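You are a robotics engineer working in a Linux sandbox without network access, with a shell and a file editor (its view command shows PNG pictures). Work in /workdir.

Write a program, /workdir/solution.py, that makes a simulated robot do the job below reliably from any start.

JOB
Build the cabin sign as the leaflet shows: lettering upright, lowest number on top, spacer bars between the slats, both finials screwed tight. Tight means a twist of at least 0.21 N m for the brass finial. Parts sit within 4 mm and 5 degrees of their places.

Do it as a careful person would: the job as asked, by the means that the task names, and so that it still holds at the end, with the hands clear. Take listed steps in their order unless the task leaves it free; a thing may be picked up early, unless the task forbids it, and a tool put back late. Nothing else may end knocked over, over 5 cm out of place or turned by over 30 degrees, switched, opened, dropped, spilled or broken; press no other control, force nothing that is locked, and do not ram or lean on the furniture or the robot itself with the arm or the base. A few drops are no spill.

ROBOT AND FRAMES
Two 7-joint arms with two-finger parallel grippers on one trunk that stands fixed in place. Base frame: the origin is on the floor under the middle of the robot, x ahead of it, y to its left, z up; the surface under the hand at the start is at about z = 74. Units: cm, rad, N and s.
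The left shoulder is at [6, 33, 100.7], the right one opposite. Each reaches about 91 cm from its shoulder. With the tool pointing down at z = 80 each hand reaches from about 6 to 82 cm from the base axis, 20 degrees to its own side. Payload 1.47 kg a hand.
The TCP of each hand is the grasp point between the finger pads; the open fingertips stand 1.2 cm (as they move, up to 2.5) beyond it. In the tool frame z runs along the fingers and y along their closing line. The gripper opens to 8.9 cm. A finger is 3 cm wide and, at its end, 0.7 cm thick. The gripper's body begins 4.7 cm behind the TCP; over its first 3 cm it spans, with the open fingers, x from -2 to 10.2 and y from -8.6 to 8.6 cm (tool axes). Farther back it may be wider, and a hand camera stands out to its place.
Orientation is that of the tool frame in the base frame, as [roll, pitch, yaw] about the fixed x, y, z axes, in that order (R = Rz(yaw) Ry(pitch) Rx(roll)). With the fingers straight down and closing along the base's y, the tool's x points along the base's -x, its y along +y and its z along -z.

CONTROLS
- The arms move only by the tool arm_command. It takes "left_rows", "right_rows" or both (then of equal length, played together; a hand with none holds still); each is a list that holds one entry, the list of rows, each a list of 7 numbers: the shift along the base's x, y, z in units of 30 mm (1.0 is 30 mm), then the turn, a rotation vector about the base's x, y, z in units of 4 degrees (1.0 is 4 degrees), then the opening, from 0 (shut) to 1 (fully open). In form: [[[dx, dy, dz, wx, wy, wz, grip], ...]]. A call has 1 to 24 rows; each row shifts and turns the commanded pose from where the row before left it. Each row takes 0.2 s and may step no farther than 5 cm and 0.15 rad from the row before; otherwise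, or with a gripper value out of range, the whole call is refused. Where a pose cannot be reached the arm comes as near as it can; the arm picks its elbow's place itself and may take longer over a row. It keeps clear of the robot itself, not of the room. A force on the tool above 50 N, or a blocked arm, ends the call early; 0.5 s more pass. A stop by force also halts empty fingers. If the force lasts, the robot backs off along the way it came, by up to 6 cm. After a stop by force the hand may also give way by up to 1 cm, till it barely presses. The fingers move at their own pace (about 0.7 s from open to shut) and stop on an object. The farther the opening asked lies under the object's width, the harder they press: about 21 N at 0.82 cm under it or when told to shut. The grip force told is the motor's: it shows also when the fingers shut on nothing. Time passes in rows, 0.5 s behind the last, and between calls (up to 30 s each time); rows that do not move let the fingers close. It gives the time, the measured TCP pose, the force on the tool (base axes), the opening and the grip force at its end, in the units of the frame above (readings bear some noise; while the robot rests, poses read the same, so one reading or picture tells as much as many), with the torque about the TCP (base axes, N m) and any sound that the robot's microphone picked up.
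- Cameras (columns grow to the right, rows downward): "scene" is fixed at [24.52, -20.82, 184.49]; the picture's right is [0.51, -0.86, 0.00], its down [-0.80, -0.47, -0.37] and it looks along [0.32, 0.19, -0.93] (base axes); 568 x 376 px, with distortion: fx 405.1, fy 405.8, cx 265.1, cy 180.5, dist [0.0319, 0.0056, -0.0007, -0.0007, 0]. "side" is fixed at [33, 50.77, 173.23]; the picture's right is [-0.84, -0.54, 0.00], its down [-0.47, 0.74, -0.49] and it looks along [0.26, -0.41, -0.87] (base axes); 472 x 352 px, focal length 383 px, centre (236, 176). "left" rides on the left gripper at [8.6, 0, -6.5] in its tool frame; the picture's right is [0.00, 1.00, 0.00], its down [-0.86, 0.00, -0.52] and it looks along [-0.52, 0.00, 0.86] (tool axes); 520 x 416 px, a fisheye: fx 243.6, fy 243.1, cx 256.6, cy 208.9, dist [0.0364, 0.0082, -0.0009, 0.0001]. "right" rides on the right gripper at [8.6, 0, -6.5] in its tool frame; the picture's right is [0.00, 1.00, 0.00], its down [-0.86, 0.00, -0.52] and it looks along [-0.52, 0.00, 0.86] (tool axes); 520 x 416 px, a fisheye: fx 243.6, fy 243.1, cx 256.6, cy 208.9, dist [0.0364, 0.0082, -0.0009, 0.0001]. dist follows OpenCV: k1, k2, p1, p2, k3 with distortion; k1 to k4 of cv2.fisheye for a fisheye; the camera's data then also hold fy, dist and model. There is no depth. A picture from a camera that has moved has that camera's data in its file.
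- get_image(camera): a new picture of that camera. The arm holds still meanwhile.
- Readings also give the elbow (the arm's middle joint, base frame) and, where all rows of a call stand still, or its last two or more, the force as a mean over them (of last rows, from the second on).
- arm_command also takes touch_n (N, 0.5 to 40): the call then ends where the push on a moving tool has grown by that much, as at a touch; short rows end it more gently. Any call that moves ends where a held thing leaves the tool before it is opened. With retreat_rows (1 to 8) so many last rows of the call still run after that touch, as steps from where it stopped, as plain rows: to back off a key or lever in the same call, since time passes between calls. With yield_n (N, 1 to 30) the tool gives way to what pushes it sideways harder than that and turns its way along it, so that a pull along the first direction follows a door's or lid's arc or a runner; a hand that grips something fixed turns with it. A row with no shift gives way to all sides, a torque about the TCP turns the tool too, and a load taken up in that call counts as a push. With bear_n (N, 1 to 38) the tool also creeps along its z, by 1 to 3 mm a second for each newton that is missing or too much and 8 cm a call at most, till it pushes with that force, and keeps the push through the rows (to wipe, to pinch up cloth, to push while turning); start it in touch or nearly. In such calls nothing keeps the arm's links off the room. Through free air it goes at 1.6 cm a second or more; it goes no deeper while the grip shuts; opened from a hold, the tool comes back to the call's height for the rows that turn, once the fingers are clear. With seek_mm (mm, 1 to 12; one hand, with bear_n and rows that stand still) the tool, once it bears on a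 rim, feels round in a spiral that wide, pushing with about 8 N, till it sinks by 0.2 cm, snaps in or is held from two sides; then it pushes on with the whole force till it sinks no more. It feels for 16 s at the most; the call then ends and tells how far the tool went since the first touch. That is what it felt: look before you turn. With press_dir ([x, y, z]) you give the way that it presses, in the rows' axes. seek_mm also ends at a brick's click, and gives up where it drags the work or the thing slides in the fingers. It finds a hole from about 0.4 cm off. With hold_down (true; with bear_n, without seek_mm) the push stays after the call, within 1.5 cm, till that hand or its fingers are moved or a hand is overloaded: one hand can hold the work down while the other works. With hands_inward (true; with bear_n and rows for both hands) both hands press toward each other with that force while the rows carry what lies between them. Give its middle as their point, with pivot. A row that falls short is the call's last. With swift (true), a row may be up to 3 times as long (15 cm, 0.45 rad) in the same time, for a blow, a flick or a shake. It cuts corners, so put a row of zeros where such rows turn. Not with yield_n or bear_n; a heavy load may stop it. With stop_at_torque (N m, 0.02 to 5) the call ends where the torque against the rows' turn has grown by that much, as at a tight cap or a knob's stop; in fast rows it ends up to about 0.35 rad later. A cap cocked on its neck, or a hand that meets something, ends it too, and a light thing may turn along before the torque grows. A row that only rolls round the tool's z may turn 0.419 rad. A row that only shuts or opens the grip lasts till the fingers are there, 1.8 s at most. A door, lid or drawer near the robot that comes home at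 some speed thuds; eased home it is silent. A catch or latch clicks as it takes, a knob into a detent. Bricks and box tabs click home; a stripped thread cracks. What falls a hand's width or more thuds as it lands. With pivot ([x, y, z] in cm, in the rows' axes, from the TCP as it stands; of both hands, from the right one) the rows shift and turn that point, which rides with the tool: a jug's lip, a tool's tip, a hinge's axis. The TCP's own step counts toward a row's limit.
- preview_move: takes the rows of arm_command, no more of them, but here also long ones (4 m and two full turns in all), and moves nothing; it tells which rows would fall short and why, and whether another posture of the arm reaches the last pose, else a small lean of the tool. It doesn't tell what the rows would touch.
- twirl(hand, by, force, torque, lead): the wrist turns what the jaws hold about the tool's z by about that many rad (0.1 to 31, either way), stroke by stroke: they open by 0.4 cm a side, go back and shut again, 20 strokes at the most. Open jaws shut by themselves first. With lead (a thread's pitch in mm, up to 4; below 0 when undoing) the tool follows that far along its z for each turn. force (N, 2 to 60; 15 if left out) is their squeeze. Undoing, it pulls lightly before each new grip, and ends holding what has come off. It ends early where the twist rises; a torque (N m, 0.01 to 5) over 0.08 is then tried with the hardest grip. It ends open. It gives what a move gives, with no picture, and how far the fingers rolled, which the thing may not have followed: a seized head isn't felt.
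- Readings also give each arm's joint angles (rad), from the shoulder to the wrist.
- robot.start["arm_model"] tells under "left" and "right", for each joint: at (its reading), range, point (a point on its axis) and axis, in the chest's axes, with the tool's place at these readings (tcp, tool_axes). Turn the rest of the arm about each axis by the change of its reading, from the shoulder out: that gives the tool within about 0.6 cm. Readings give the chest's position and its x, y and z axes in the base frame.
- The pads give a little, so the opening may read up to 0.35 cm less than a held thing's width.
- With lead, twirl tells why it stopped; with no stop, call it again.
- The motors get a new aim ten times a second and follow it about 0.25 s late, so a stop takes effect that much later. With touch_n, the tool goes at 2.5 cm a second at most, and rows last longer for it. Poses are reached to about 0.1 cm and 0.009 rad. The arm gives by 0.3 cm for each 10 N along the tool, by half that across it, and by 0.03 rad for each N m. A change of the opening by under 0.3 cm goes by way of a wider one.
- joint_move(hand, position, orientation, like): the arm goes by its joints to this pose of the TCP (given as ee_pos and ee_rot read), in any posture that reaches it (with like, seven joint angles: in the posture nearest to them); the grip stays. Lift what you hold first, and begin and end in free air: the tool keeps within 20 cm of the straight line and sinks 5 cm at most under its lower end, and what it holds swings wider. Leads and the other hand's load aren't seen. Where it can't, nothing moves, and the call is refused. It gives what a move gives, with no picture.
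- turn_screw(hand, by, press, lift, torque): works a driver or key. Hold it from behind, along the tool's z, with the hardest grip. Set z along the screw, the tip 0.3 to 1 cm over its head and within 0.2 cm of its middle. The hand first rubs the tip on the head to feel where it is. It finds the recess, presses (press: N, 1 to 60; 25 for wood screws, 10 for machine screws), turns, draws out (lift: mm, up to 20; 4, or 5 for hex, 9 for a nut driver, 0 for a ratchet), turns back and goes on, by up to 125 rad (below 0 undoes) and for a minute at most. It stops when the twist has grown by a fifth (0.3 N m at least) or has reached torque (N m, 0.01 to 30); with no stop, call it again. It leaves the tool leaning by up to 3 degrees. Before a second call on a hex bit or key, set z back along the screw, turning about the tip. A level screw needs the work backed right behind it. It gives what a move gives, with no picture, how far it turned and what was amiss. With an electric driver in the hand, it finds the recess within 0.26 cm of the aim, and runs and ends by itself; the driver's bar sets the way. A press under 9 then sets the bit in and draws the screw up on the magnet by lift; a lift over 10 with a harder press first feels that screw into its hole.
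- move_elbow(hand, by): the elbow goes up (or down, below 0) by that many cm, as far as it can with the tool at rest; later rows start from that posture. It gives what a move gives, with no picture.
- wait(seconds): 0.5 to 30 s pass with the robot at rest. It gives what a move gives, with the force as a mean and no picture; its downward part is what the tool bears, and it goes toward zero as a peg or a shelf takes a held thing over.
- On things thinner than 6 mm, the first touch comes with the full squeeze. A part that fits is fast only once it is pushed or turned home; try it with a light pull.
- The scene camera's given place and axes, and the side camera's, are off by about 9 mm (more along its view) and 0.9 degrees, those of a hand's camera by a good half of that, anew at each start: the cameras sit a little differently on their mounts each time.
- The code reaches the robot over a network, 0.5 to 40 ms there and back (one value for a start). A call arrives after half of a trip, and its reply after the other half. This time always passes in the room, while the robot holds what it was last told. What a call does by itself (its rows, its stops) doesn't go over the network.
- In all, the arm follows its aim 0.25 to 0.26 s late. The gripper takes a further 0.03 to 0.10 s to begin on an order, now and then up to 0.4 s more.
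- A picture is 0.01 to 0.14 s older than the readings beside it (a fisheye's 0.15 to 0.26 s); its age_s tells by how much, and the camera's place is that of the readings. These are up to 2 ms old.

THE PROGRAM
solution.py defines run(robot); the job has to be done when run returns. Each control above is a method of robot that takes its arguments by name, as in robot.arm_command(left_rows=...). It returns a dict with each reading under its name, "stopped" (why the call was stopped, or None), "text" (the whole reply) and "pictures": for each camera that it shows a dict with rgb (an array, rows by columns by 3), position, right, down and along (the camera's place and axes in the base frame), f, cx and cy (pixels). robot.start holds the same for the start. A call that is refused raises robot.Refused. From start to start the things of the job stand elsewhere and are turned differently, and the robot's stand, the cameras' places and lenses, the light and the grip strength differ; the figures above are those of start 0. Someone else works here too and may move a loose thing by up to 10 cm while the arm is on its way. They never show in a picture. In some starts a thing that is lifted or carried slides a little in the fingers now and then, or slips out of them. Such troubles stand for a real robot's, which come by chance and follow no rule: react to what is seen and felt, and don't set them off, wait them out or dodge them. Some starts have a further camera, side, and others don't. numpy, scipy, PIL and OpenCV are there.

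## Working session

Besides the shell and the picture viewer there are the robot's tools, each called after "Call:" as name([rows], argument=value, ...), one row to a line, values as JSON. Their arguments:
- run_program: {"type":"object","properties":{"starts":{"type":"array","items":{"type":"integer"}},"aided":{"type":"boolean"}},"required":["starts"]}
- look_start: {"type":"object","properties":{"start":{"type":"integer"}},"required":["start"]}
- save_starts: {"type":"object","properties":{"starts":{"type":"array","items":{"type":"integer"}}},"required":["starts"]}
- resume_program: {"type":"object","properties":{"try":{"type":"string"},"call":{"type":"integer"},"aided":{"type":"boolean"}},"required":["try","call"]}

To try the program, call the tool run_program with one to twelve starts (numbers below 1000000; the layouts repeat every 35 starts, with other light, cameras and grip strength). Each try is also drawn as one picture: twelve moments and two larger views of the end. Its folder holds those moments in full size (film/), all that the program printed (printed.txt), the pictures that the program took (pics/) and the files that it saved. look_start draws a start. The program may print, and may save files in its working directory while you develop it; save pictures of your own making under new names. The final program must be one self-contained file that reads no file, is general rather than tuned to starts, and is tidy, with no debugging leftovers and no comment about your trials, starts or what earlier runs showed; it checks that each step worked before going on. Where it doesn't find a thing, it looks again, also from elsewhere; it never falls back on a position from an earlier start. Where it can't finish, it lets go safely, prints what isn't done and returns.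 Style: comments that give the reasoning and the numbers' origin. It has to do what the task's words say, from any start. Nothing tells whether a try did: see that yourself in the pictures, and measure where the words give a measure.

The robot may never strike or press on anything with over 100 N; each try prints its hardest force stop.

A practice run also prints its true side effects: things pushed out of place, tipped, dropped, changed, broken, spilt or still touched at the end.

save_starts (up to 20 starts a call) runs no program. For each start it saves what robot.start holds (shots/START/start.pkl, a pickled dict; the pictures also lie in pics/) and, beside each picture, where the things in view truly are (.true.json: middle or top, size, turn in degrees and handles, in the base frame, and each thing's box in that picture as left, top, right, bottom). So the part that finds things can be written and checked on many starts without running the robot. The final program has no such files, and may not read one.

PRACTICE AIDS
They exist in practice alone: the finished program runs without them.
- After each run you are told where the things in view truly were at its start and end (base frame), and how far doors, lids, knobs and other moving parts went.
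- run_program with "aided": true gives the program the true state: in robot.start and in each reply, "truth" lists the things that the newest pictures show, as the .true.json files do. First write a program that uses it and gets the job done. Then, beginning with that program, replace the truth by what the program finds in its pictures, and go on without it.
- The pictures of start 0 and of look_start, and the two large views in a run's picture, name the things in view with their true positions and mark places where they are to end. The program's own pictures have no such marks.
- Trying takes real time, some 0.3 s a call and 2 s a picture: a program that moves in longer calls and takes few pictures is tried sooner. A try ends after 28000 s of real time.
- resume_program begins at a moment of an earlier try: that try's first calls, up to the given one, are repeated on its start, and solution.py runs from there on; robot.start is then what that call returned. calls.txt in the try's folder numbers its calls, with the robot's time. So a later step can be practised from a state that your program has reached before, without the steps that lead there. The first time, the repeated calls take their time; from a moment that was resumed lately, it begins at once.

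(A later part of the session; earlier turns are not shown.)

```bash
cd /workdir && wc -l src/* && cat src/i_look.py
```

```text
    94 src/a_geom.py
    78 src/b_kin.py
   251 src/c_shapes.py
   231 src/d_arm.py
   177 src/e_cell.py
   159 src/f_view.py
   150 src/g_fit.py
   357 src/h_find.py
   209 src/i_look.py
   147 src/j_grasp.py
   363 src/k_hands.py
   153 src/l_site.py
   359 src/m_sign.py
  2728 total


# --------------------------------------------------------------------------------------
# Taking the cameras to where they can see.
# --------------------------------------------------------------------------------------
KIT = ["slat board", "spacer board", "plinth", "red", "green", "blue", "finial", "finial",
       "spacer", "spacer", "spacer", "rail", "post", "post", "black"]  # the easiest to tell first
# Views of the bench from 40 cm above it: the camera's x and y, its lean, and the picture's up.
# A camera sees 46 cm ahead and 60 cm to either side from there; three headings for each camera
# tell its mount's error from the things' places. The first views are placed from the robot's
# base, the others from the point between the boards.
FIRST_VIEWS = {"left": [((52, 22), (0, 0), 0), ((44, 30), (0, 0), -25)],
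               "right": [((52, -20), (0, 0), 0), ((44, -30), (0, 0), 25)]}
BENCH_VIEWS = {"left": [((4, 2), (0.1, 0), -15), ((-4, 12), (0, 0.15), -75),
                        ((-2, 22), (0, 0), 80), ((-4, 42), (0, -0.1), -10)],
               "right": [((10, -16), (0.1, 0.1), 15), ((-4, -28), (0, 0), -80),
                         ((-4, -48), (0, 0.1), 80), ((-2, -50), (0.1, 0), 0)]}


class Lookout(Cell):
    def look(self, arm):
        arm.settle()
        return View(arm, self.robot.get_image(camera=arm.side)["pictures"][arm.side])

    def tour(self, stations, origin):
        """Pictures from those of the stations that a free hand can get to."""
        views = []
        for arm in self.arms:
            for place, lean, up in stations[arm.side] * (not arm.held):
                along = np.r_[lean, -1]
                camera = pose(origin + (*place, TABLE_Z + 40), axes(along, np.cross(along, heading(up * DEG))))
                goal = camera @ inv(MOUNT)
                q, good = arm.chain.solve(goal)
                if good[0] and arm.chain.room(q)[0] > 0.05 and arm.clearance(q, self.obstacles(), FULL_GAP)[0] > 1:
                    with contextlib.suppress(NoWay):
                        self.travel(arm, goal, q[0])
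                        arm.fingers(FULL_GAP)
                        views.append(self.look(arm))
        return views

    def aim_camera(self, arm, spots, distance, wish, keep_off=()):
        """Takes a camera to where it sees the spots from about this distance. wish gives the
        cost of each direction from the spots to the camera."""
        middle = np.mean(spots, 0)
        bearing, rise, far, roll = np.reshape(np.meshgrid(
            np.arange(0, 360, 20) * DEG, np.array([25, 40, 55, 72]) * DEG, [1, 1.25, 1.6],
            np.arange(0, 360, 45) * DEG), (4, -1))
        out = np.c_[np.cos(bearing) * np.cos(rise), np.sin(bearing) * np.cos(rise), np.sin(rise)]
        cameras = np.tile(np.eye(4), (len(out), 1, 1))
        cameras[:, :3, 3] = middle + distance * far[:, None] * out
        # Tipped by 15 degrees, so that the spots show above the camera's own fingers.
        cameras[:, :3, :3] = Rotation.from_euler("ZYZ", np.c_[bearing, -np.pi / 2 - rise, roll]
                                                 ).as_matrix() @ rot(-15 * DEG * X)
        rays = unit((spots - cameras[:, None, :3, 3]) @ cameras[:, :3, :3])
        framed = (rays[..., 2] > 0.6) & (rays[..., 1] > -0.68) & (rays[..., 1] < 0.16)
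        goals = cameras @ inv(MOUNT)
        q, good = arm.chain.solve(goals)
        cost = (wish(out) + 1.5 * far - 6 * framed.mean(1) + 0.12 * norm(q - arm.q)
                + 5 * arm.chain.cramped(q))
        # Round behind its shoulder, a hand is hemmed in by the robot's own stand.
        good &= (arm.chain.room(q) > 0.1) & (np.abs(q[:, 0]) < 1.5) & (goals[:, 0, 3] > 20)
        obstacles = self.obstacles(extra=[*self.bulk(arm.other), *keep_off])
        robot, choices = Boxes(arm.other.boxes()), []
        for k in sorted(np.flatnonzero(good), key=cost.item):
            if len(choices) < 25 and arm.clearance(q[k], obstacles, FULL_GAP, arm.load())[0] > 2.2:
                eye = cameras[k, :3, 3]
                choices.append((cost[k] + 6 * np.mean(robot.meet(eye, spots - eye) < 1), k))
        for _, k in sorted(choices)[:6]:
            path = self.route(arm, q[k], self.obstacles(extra=self.bulk(arm.other)))
            if path:
                self.follow(arm, path, goals[k])
                return arm.fingers(FULL_GAP)
        raise NoWay(f"the {arm.side} camera cannot get a view")

    def circle(self, spots, distance, count, arms=(), rise=0.8, facing=(0, 0, 0)):
        """Pictures of some spots from different sides, by the free hands, the nearer first.
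        rise is the sine of the wanted elevation, facing a side that is preferred."""
        middle, views = np.mean(spots, 0), []

        def wish(out):
            alike = [out @ unit(view.eye - middle) for view in views]
            return (4 * np.max([np.zeros(len(out)), *alike], 0) + 3 * np.abs(out[:, 2] - rise)
                    - 8 * np.minimum(out @ facing, 0.6))

        free = sorted((arm for arm in arms or self.arms if not arm.held), key=lambda arm: norm(arm.chain.shoulder - middle))
        for arm in free:
            with contextlib.suppress(NoWay):
                if len(views) < count and not arm.other.held and norm(arm.other.tool[:3, 3] - middle) < 45:
                    self.park(arm.other)
                while len(views) < count:
                    self.aim_camera(arm, spots, distance, wish)
                    views.append(self.look(arm))
        if not views:
            raise Trouble("no camera can get a view")
        return views

    def on_bench(self, points):
        """Where things are sought: over the table and a hand's width beyond its front."""
        x, y, _ = (points - self.middle).T
        return ((x > TABLE_FRONT - 8) & (x < TABLE_BACK - 8) & (np.abs(y) < TABLE_HALF_WIDTH + 5)
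                & (Boxes(self.room).distance(points) > -0.5))

    def survey(self):
        """Finds the whole kit, and with it how the cameras sit on their mounts."""
        def ahead(points):
            return (np.abs(points[:, 0] - 52) < 34) & (np.abs(points[:, 1]) < 65)

        def heavy_things(views):
            # Until the cameras are known, edges are some pixels off, so any merit will do.
            found = []
            for kind in KIT[:3]:
                found.append(find(kind, views, found, ahead, least=-1))
                if not found[-1]:
                    raise Lost(f"the {kind} is nowhere to be seen")
            return found

        # A hand may start under a shelf of the rack, so it comes inward before it rises.
        for arm in self.arms:
            _, y, z = arm.tool[:3, 3]
            for way in ((np.clip(y, -35, 35) - y) * Y, max(TABLE_Z + 33 - z, 0) * Z):
                if norm(way) > 1:
                    arm.line(shifted(arm.tool, way), pace=0.5, touch_n=SNAG)
        views = self.tour(FIRST_VIEWS, RANDOM.normal(0, 1, 3))
        self.furnish(*(board.T for board in heavy_things(views)[:2]))
        views += self.tour(BENCH_VIEWS, self.middle)
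        heavy = heavy_things(views)
        fit(heavy, views, heavy, (12, 9, 6, 4, 3, 2), calibrate=True)
        self.things, missing = [], []
        for kind in KIT:
            thing = find(kind, views, self.things, self.on_bench)
            self.things += [thing] * bool(thing)
            missing += [Thing(kind, pose(self.middle))] * (not thing)
        fit(self.things, views, self.things, (3, 2), calibrate=True)
        # What was found early may have been misled by things found since.
        for thing in self.things:
            near = best_views(thing.T, views)
            if support(thing, near, self.things) < 0.6:
                merit, _ = trial(thing.kind, thing.T, near, self.besides(thing))
                self.refind(thing, views, merit)
        self.things += missing
        for thing in missing:
            self.seek(thing)
        self.furnish(self.named("slat board")[0].T, self.named("spacer board")[0].T)
        self.unseen = []
        # Slanting views tell a camera's error along its axis from its arm's error in height.
        for arm in self.arms[::-1]:
            with contextlib.suppress(Trouble):
                views += self.circle(carry(self.plinth.T, CORNERS * PLINTH / 2), 27, 2, [arm], rise=0.6)
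        for thing in self.things:
            thing.sure = orient(thing, views, self.things) and thing.level
        fit(self.things, views, self.things, (4, 3, 2, 1.5), calibrate=True)

    def refind(self, thing, views, least=0.35):
        found = find(thing.kind, views, self.besides(thing), self.on_bench, least)
        if found:
            thing.local, thing.level = found.T, found.level
            thing.sure = orient(thing, views, self.things)
        return bool(found)

    def review(self, views, wanted):
        """Brings all that the pictures show up to date. Returns whether the one wanted was seen."""
        def in_view(thing):
            return sum(view.sees(thing.skin())[1].mean() > 0.85
                       and norm(view.eye - thing.T[:3, 3]) < 55 for view in views) > 1

        before = {thing: thing.T for thing in self.things}
        shown = [thing for thing in self.things
                 if not thing.holder and not thing.built and (thing is wanted or in_view(thing))]
        lost = [thing for thing in shown
                if not track(thing, best_views(thing.T, views), self.things)]
        lost = [thing for thing in lost if not self.refind(thing, views)]
        for part in self.things:
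            if part.built:  # it goes where the plinth goes
                part.local = self.plinth.T @ inv(before[self.plinth]) @ part.T
            elif apart(before[part], part.T)[0] > 0.5:
                part.sure = False
        for post in self.named("post", built=True):
            if in_view(post) and not track(post, views, self.things):
                found = find("post", views, self.besides(post), self.on_bench, 0.45)
                if found and norm(found.T[:3, 3] - post.T[:3, 3]) > 2:
                    post.local = found.T  # it has been knocked out, and nothing holds the bars
                    for part in self.things:
                        if part.built and (part is post or part.kind != "post"):
                            part.built = part.level = part.sure = False
        print("   review", wanted, wanted.T[:3, 3], wanted.level, "lost", *lost)
        return wanted not in lost

    def seek(self, thing):
        """Looks for a thing around where it was last, then all over the bench. Returns the
        pictures."""
        ring = [thing.T[:3, 3] * [1, 1, 0] + TABLE_Z * Z + 15 * heading(k * np.pi / 3) for k in range(6)]
        views = self.circle(np.array(ring), 40, 3)
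        if not self.review(views, thing):
            views += self.tour(FIRST_VIEWS, np.zeros(3)) + self.tour(BENCH_VIEWS, self.middle)
            if not self.review(views, thing):
                raise Lost(f"the {thing} is nowhere to be seen")
        return views

    def study(self, thing):
        """A closer look at a thing that leans, has moved, or has not shown its groove or text."""
        views = self.circle(carry(thing.T, CORNERS * thing.shape.half), 27, 3)
        merit, fitted = trial(thing.kind, thing.T, views, self.besides(thing))
        if merit > 0.35:
            thing.local, thing.level = fitted.T, fitted.level
        if self.refind(thing, views, max(merit + 0.03, 0.35)) or track(thing, views, self.things):
            orient(thing, views, self.things)
            thing.sure = True
        else:
            self.seek(thing)
```

```bash
cd /workdir && cat src/h_find.py
```

```text
# --------------------------------------------------------------------------------------
# Finding a thing from nothing: by its colour in several pictures, then by its edges.
# --------------------------------------------------------------------------------------
RANDOM = np.random.default_rng(0)
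# A board is covered by what lies on it, so it is sought as all of these together.
COVERED = {"slat board": ("board", "pine", "red", "green", "blue"),
           "spacer board": ("board", "pine", "cream", "brass")}
HEAVY = ("plinth", *COVERED)  # these always lie flat on the table


class Hull:
    """Tells how likely points in space are inside something of a colour: such points have
    that colour in every picture. Pixels that show known things of the colour don't count."""

    def __init__(self, kind, views, known):
        colours = COVERED.get(kind, [SHAPES[kind].colour])
        alike = [thing for thing in known if kind in COVERED or thing.shape.colour in colours]
        self.views, self.maps = views, []
        for view in views:
            fresh = (view.free > 60) & (view.depth(view.boxes(alike, 0.3)) > 500)
            fresh = cv2.resize(fresh.astype(np.float32), view.camera.size)
            chance = sum(view.chance[colour] for colour in colours)
            if kind in SLATS:  # with its cream lettering
                chance += view.chance["cream"] * np.minimum(4 * cv2.blur(chance, (15, 15)), 1)
            self.maps.append(np.dstack([fresh * chance, fresh]))

    def __call__(self, points):
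        total = sum(sample(both, view.project(points)) for view, both in zip(self.views, self.maps))
        return (total[..., 0] / np.maximum(total[..., 1] + 0.2, 2)) ** 2

    def seeds(self, heights, allowed, radius):
        """Likely points on the rays of pixels of the colour, at these heights, but for those
        amid a patch wider than the radius."""
        points = []
        for view, both in zip(self.views, self.maps):
            rays = view.camera.rays @ view.T[:3, :3].T
            rays = rays[(cv2.resize(both[..., 0], view.free.shape[::-1]) > 0.5) & (rays[..., 2] < -0.2)]
            if len(rays):
                rays = RANDOM.choice(rays, len(heights))
                points += list(view.eye + rays * ((heights - view.eye[2]) / rays[:, 2])[:, None])
        points = np.reshape(points, (-1, 3))
        points = points[allowed(points)]
        points = points[self(points) > 0.3]
        around = radius * np.array([heading(k * np.pi / 3) for k in range(6)])
        return points[self(points) - self(points[:, None] + around).mean(1) > 0.25]


def probes(kind):
    """For a thing lying along x: points inside it, beside it and beyond its ends."""
    length, width = np.sort(SHAPES[kind].half)[:0:-1]
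    if kind in SLATS:
        width = 1.2  # between standing and lying flat
    xs = np.linspace(-1, 1, 11) * max(length - 0.5, 0.5)
    rows = np.linspace(-1, 1, 3) * (width - 0.8) if width > 1.5 else [0]
    return (np.array([(x, y, 0) for x in xs for y in rows]),
            np.array([(x, side * (width + 1.3), 0) for x in xs[1::2] for side in (-1, 1)]),
            np.array([(end * (length + 1.2), y, 0) for end in (-1, 1) for y in rows]))


def candidates(kind, hull, allowed, count):
    """The best few places for a thing, as poses with x along it: lines through pairs of
    likely points, bred for a few generations."""
    flat = kind in HEAVY
    half = np.sort(SHAPES[kind].half)
    lowest = TABLE_Z + half[0]
    seeds = hull.seeds(lowest + (0 if flat else 22) * RANDOM.random(2500) ** 3, allowed, half[1] + 3)
    if len(seeds) < 2:
        return []
    a, b = RANDOM.choice(seeds, 80000), RANDOM.choice(seeds, 80000)
    fitting = np.flatnonzero((norm(a - b) > 0.8 * half[2]) & (norm(a - b) < 2 * half[2]))[:2500]
    lines = np.stack([(a + b) / 2, unit(a - b)], 1)[fitting]
    inside, beside, beyond = probes(kind)
    spots = np.vstack([inside, beside, beyond])
    worth = np.concatenate([np.full(len(group), share / len(group))
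                            for group, share in ((inside, 1), (beside, -0.8), (beyond, -0.25))])
    for spread in (1.5, 1.2, 0.9, 0.6, 0.4, 0.25, 0.15, 0):
        middle, along = lines[:, None, 0], lines[:, None, 1]
        across = unit(np.cross(Z + 0.01 * X, along))
        score = hull(middle + spots[:, :1] * along + spots[:, 1:2] * across) @ worth
        score -= np.maximum(lowest - 0.3 - middle[:, 0, 2] + half[2] * np.abs(along[:, 0, 2]), 0)
        best = []
        while len(best) < (3 * count if spread > 0.5 else count) and score.max(initial=-1) > 0.1:
            best.append(lines[score.argmax()])
            off = lines[:, 0] - best[-1][0]
            score[(norm(np.cross(off, best[-1][1])) < half[1] + 0.7) & (norm(off) < half[2] / 2 + 2)
                  & (half[2] * norm(np.cross(lines[:, 1], best[-1][1])) < 4)] = -1
        if not best or not spread:
            return [pose(middle, axes(np.cross(along, np.cross(Z + 0.01 * X, along)), along))
                    for middle, along in best]
        noise = RANDOM.normal(0, spread, (len(best), 30, 2, 3)) * [1, 1, 0 if flat else 0.7]
        noise[:, 0], noise[:, :, 1] = 0, noise[:, :, 1] / half[2]
        noise *= RANDOM.random((len(best), 30, 2, 1))
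        lines = np.array(best)[:, None] + noise
        lines[:, 1:, 0] += lines[:, 1:, 1] * RANDOM.normal(0, spread, (len(best), 29, 1))
        lines = lines.reshape(-1, 2, 3)
        lines[:, 1] = unit(lines[:, 1])


def attitudes(kind, T):
    """The ways in which a thing may lie along a candidate's line."""
    def turned(*vectors):
        return [T @ pose(turn=rot(np.multiply(vector, DEG))) for vector in vectors]

    if kind == "post":
        return [U @ pose(end * 0.5 * X, rot(end * 90 * DEG * Y))
                for U in turned(0 * X, 30 * X, 60 * X) for end in (-1, 1)]
    if kind == "finial":
        return [pose(T[:3, 3])] + [pose(T[:3, 3], axes(heading(k * np.pi / 4), Z)) for k in range(8)]
    if kind in SLATS:
        return turned(0 * X, 90 * X, 60 * X, 120 * X)
    return turned(*{"plinth": [0 * X], "spacer": [0 * X], "rail": [0 * X, 25 * X, -25 * X, 90 * X]}
                  .get(kind, [0 * Z, 180 * Z]))


def colouring(thing, views):
    """How well the tops of a board's pine pieces have their colour."""
    spots = carry(thing.T, [middle + half * (0, y, 1) for middle, half, _ in thing.shape.boxes[1:]
                            for y in np.linspace(-0.9, 0.9, 13)])
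    return np.mean([sample(view.chance["pine"], view.project(spots)) for view in views])


def best_views(T, views, count=4):
    spots = carry(T, 6 * CORNERS)
    return sorted(views, key=lambda view: -view.sees(spots)[1].mean() / norm(view.eye - T[:3, 3]))[:count]


def surface(thing):
    """Points all over a thing, but for the tenon of a post that stands in a mortise."""
    points = skin_of(thing.kind, 0.6)
    if thing.kind == "post" and thing.T[2, 2] > 0.95:
        points = points[points[:, 2] > -POST_HEIGHT / 2 - 0.1]
    return carry(thing.T, points)


def footing(thing, known):
    """The gap between a thing and what is nearest to it; below 0 it has sunk in."""
    points = surface(thing)
    boxes = Boxes([box for other in known for box in other.boxes()])
    return min(points[:, 2].min() - TABLE_Z, boxes.distance(points).min())


def balanced(thing, known):
    """Whether a level thing is borne on all sides of its middle."""
    points = surface(thing)
    gaps = Boxes([box for other in known for box in other.boxes()]).distance(points)
    borne = (np.minimum(gaps, points[:, 2] - TABLE_Z) < 0.1) & (points[:, 2] < points[:, 2].min() + 0.1)
    feet = carry(inv(thing.T), points[borne])[:, np.abs(thing.T[2, :3]) < 0.5]
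    return (feet > -0.3).any(0).all() and (feet < 0.3).any(0).all()


def laid_level(thing, known):
    """A copy of a thing that rests level on the nearest surface that can bear it, or None."""
    R = thing.T[:3, :3]
    k = np.abs(R[2]).argmax()
    tilt = np.cross(R[:, k] * np.sign(R[2, k]), Z)
    if norm(tilt) > 0.45 or (thing.kind == "finial" and R[2, 2] < 0.7):
        return None
    copy = Thing(thing.kind, pose(thing.T[:3, 3], rot(unit(tilt) * np.arcsin(norm(tilt))) @ R))
    copy.level, start, bottom = True, copy.T, surface(copy)[:, 2].min()
    tops = {round(T[2, 3] + np.abs(T[2, :3]) @ half, 2) for other in known
            for T, half in other.boxes() if other.level and thing.kind not in HEAVY}
    for top in sorted({TABLE_Z, *tops}, key=lambda z: abs(z - bottom)):
        copy.local = shifted(start, (top - bottom) * Z)
        if thing.kind in HEAVY or (abs(top - bottom) < 1.5 and footing(copy, known) > -0.2
                                   and balanced(copy, known)):
            return copy
    return None


def trial(kind, T, views, known):
    """Fits a thing from a first guess, freely and resting level. Returns the better outcome:
    its merit and the thing."""
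    thing, outcomes = Thing(kind, T), []
    if kind not in HEAVY:
        fit([thing], views, known, (7, 4, 2.5))
        gap = footing(thing, known)
        # Things neither sink nor hover, and seldom lean.
        doubt = 0.08 + 0.5 * max(-0.3 - gap, 0) + 0.1 * np.clip(gap - 0.3, 0, 1)
        outcomes.append((support(thing, views, known) - doubt, thing))
    thing = laid_level(thing, known)
    if thing:
        fit([thing], views, known, (7, 4, 2.5) if kind in HEAVY else (4, 2.5))
        pine = colouring(thing, views) / 2 if kind in COVERED else 0
        outcomes.append((support(thing, views, known) + pine, thing))
    return max(outcomes, key=operator.itemgetter(0))


def find(kind, views, known, allowed, least=0.3):
    """The best supported thing of a kind among the places allowed, or None."""
    tried = [(least, None)]
    for T in candidates(kind, Hull(kind, views, known), allowed, 4):
        tried += [trial(kind, U, best_views(T, views), known) for U in attitudes(kind, T)]
        merit, thing = max(tried, key=operator.itemgetter(0))
        if merit > 0.6:
            break
    # A fit may have caught on a wrong edge; it is shaken a few times unless it is plainly right.
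    for _ in range(14):
        merit, thing = max(tried, key=operator.itemgetter(0))
        if thing is None or merit > 0.72:
            break
        half = thing.shape.half
        shake = RANDOM.normal(0, np.r_[0.4 + 0.1 * half, 1.0 / norm(half * (1 - np.eye(3)))])
        shake *= stiffness(thing) < 1e3
        tried.append(trial(kind, thing.T @ pose(shake[:3], rot(shake[3:])), best_views(thing.T, views), known))
    DEBUG.append((kind, np.round([m for m, _ in tried], 2)))
    return max(tried, key=operator.itemgetter(0))[1]


def face_samples(view, thing, points, normal, known, image):
    """An image's values at points on one face of a thing, and for each a weight: 0 where it is
    hidden, and the more the more squarely and closely the face is seen."""
    T = view.place_of(thing)
    spots = carry(T, points + 0.05 * normal).reshape(-1, 3)
    uv, shown = view.sees(spots)
    shown &= view.boxes({thing, *known}).meet(view.eye, spots - view.eye) > 1
    facing = np.maximum(unit(view.eye - spots) @ T[:3, :3] @ normal - 0.3, 0)
    weight = shown * facing * 40 / np.maximum(norm(view.eye - spots), 20)
    return sample(image, uv).reshape(points.shape[:-1]), weight.reshape(points.shape[:-1])


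def groove_signs(post, views, known):
    """For the post's four faces: how much darker the middle strip is than the two beside it
    (as a logarithm), and how well the face has been seen."""
    darker, seen = np.zeros(4), np.zeros(4)
    strips = np.array([-1.3, -1.0, -0.45, -0.15, 0.15, 0.45, 1.0, 1.3])
    points = np.array([[(POST_WIDTH / 2, y, z) for y in strips] for z in np.linspace(-8, 8, 17)])
    for view, k in itertools.product(views, range(4)):
        turn = rot(k * 90 * DEG * Z)
        light, weight = face_samples(view, post, points @ turn.T, turn[:, 0], known, view.brightness)
        weight = weight.min(1) / len(points)
        darker[k] += weight @ (np.minimum(light[:, :2].mean(1), light[:, 6:].mean(1)) - light[:, 2:6].mean(1))
        seen[k] += weight.sum()
    return darker / (seen + 0.01), seen


def tenon_sense(post, views, known):
    """Above 0 if wood shows where a post's tenon should be and none round its stud, below 0 if
    it is the other way round. Of the spots that have no other wood behind them, 70 % or more
    look wooden on a tenon, and hardly any round a stud."""
    corners = np.array(list(itertools.product((-0.75, 0.75), (-0.75, 0.75), (0.7, 1.3, 1.9))))
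    others = [other for other in known if other is not post]
    wooden = [other for other in others if other.shape.colour in ("wood", "board")]
    wood, seen = np.zeros(2), np.zeros(2)
    for view, (k, end) in itertools.product(views, enumerate((-1, 1))):
        T = view.place_of(post)
        spots = carry(T, end * (corners + POST_HEIGHT / 2 * Z))
        (uv, shown), rays = view.sees(spots), spots - view.eye
        shown &= ((view.boxes(others).meet(view.eye, rays) > 1)
                  & (view.boxes(wooden).meet(view.eye, rays) > 99)
                  & (Boxes([(T, post.shape.half + 0.15)]).meet(view.eye, rays) > 99)
                  & (np.abs(unit(np.cross(rays, T[:3, 2])) @ (view.eye - T[:3, 3])) > 0.5))
        wood[k] += (sample(view.chance["wood"], uv)[shown] - 0.3).sum()
        seen[k] += shown.sum()
    return (wood / np.maximum(seen, 10)) @ (1, -1)


@functools.lru_cache(None)
def lettering(kind):
    """About how the middle 22 by 3 cm of a slat's face look, at 10 pixels to the cm."""
    face = np.zeros((31, 221), np.float32)
    number, name, name_to = SLATS[kind]
    for word, *ends in ((number, NUMBER_FROM, NUMBER_TO), (name, NAME_FROM, name_to)):
        ink = np.zeros((100, 500), np.uint8)
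        cv2.putText(ink, word, (10, 80), cv2.FONT_HERSHEY_TRIPLEX, 2, 255, 4)
        x, y, width, height = cv2.boundingRect(ink)
        left, right = (round(110 + 10 * end) for end in ends)
        face[3:26, left:right] = cv2.resize(ink[y:y + height, x:x + width], (right - left, 23),
                                            interpolation=cv2.INTER_AREA)
    return blur(face, 1.5) - blur(face, 12)


def text_sense(slat, views, known):
    """How much better a slat's faces correlate with its lettering upright than upside down.
    That is 0.2 to 0.5 the one way or the other wherever enough of a face shows."""
    z, x = np.mgrid[1.5:-1.5:31j, -11:11:221j]
    points, text = np.dstack([x, np.full_like(x, -SLAT[1] / 2), z]), lettering(slat.kind)
    better = seen = 0.0
    for view, side in itertools.product(views, (1, -1)):
        light, weight = face_samples(view, slat, points * [side, side, 1], -side * Y, known, view.brightness)
        if (weight[5:25] > 0).mean() > 0.4:
            light = np.clip(light - blur(light * weight, 12) / (blur(weight, 12) + 1e-6), -1, 1)
            upright, upturned = (cv2.matchTemplate(np.float32(light * weight), way[3:-3, 6:-6], cv2.TM_CCORR).max()
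                                 for way in (text, np.flip(text)))
            scale = np.sqrt((light ** 2 * weight).sum() * (text ** 2 * weight).sum()) + 1e-6
            better += weight.mean() * (upright - upturned) / scale
            seen += weight.mean()
    return better / (seen + 0.03)


def orient(thing, views, known):
    """Settles what an outline leaves open: a post's ends and its grooved face, and a slat's
    upper edge. Returns whether the pictures show it."""
    if thing.kind == "post":
        sense = tenon_sense(thing, views, known)
        if sense < (-0.3 if thing.sure else -0.06):
            thing.local = thing.local @ pose(turn=rot(np.pi * X))
            thing.grooves = thing.grooves[[0, 3, 2, 1]]
        # Grooves measure 0.14 or more, plain faces under 0.03.
        darker, seen = groove_signs(thing, views, known)
        evidence = (darker - 0.08) * np.minimum(seen, 0.2)
        thing.grooves = np.where(seen > 0.1, evidence, thing.grooves * thing.sure)
        if not thing.sure or evidence.max() > max(evidence[0], 0) + 0.008 or evidence[0] < -0.008:
            face = (evidence + 0.1 * thing.grooves).argmax()
            thing.local = thing.local @ pose(turn=rot(face * 90 * DEG * Z))
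            thing.grooves = np.roll(thing.grooves, -face)
        DEBUG.append(("groove", darker, seen, "tenon", round(sense, 2)))
        return abs(sense) > 0.12 and (evidence.max() > 0.008 or (evidence < -0.008).sum() == 3)
    if thing.kind in SLATS:
        sense = text_sense(thing, views, known)
        DEBUG.append(("text", sense))
        if sense < (-0.25 if thing.sure else -0.12):
            thing.local = thing.local @ pose(turn=rot(np.pi * X))
        return abs(sense) > 0.12
    return True


def track(thing, views, known):
    """Fits a thing anew from where it is believed to be. Returns whether it is there."""
    def judged(T, reaches=(), handicap=0):
        """The evidence for a pose, the pose, and the mean marks of all edges and of the ends.
        Chance edges get marks of about 0.2."""
        thing.local = T
        if reaches:
            fit([thing], views, known, reaches)
        marks, _, at_end = edge_marks(thing, views, known)
        return ((marks - 0.2).sum() - handicap, thing.local, marks.sum() / (len(marks) + 4),
                (marks[at_end].sum() + 1) / (at_end.sum() + 2))

    before, evidence = thing.local, operator.itemgetter(0)
    best = judged(before, (4, 2.5, 1.5))
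    DEBUG.append(("track", thing.kind, np.round([best[0], *best[2:]], 2)))
    if min(best[2:]) < 0.5:
        best = max(best, judged(before, (14, 9, 5, 2.5, 1.5), 3), key=evidence)
    if best[3] < 0.25 and not thing.built and thing.kind != "finial":
        # The sides of a bar fit just as well when it has been moved along its length.
        slid = max((judged(best[1] @ pose(s * thing.shape.long_axis), (4,))
                    for s in np.linspace(-10, 10, 26)), key=evidence)
        best = max(best, judged(slid[1], (2.5, 1.5), 6), key=evidence)
    DEBUG.append(("   ->", np.round([best[0], *best[2:]], 2), np.round(apart(before, best[1]), 3)))
    thing.local = best[1] if best[2] > 0.3 else before
    return best[2] > 0.3


def spot_stud(stud, rail, views):
    """Moves a stud to where the pictures show a grey strip on the wood, near the rail's hole."""
    holes = carry(rail.T, [SPAN * X, -SPAN * X])
    holes[:, 2] = stud.T[2, 3]
    moves = np.mgrid[-0.8:0.8:21j, -0.8:0.8:21j, :1].reshape(3, -1).T
    tips, score = holes[norm(holes - stud.T[:3, 3]).argmin()] + moves, -2 * norm(moves)
    for view in views:
        side = 0.55 * unit(np.cross(Z, view.eye - stud.T[:3, 3]))
        for down, (aside, worth) in itertools.product((0.1, 0.6), ((0, 2), (side, -1), (-side, -1))):
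            uv, shown = view.sees(tips + aside - down * Z)
            score += worth * sample(view.chance["steel"], uv) * (shown.mean() > 0.5)
    stud.local = pose(tips[score.argmax()])
```

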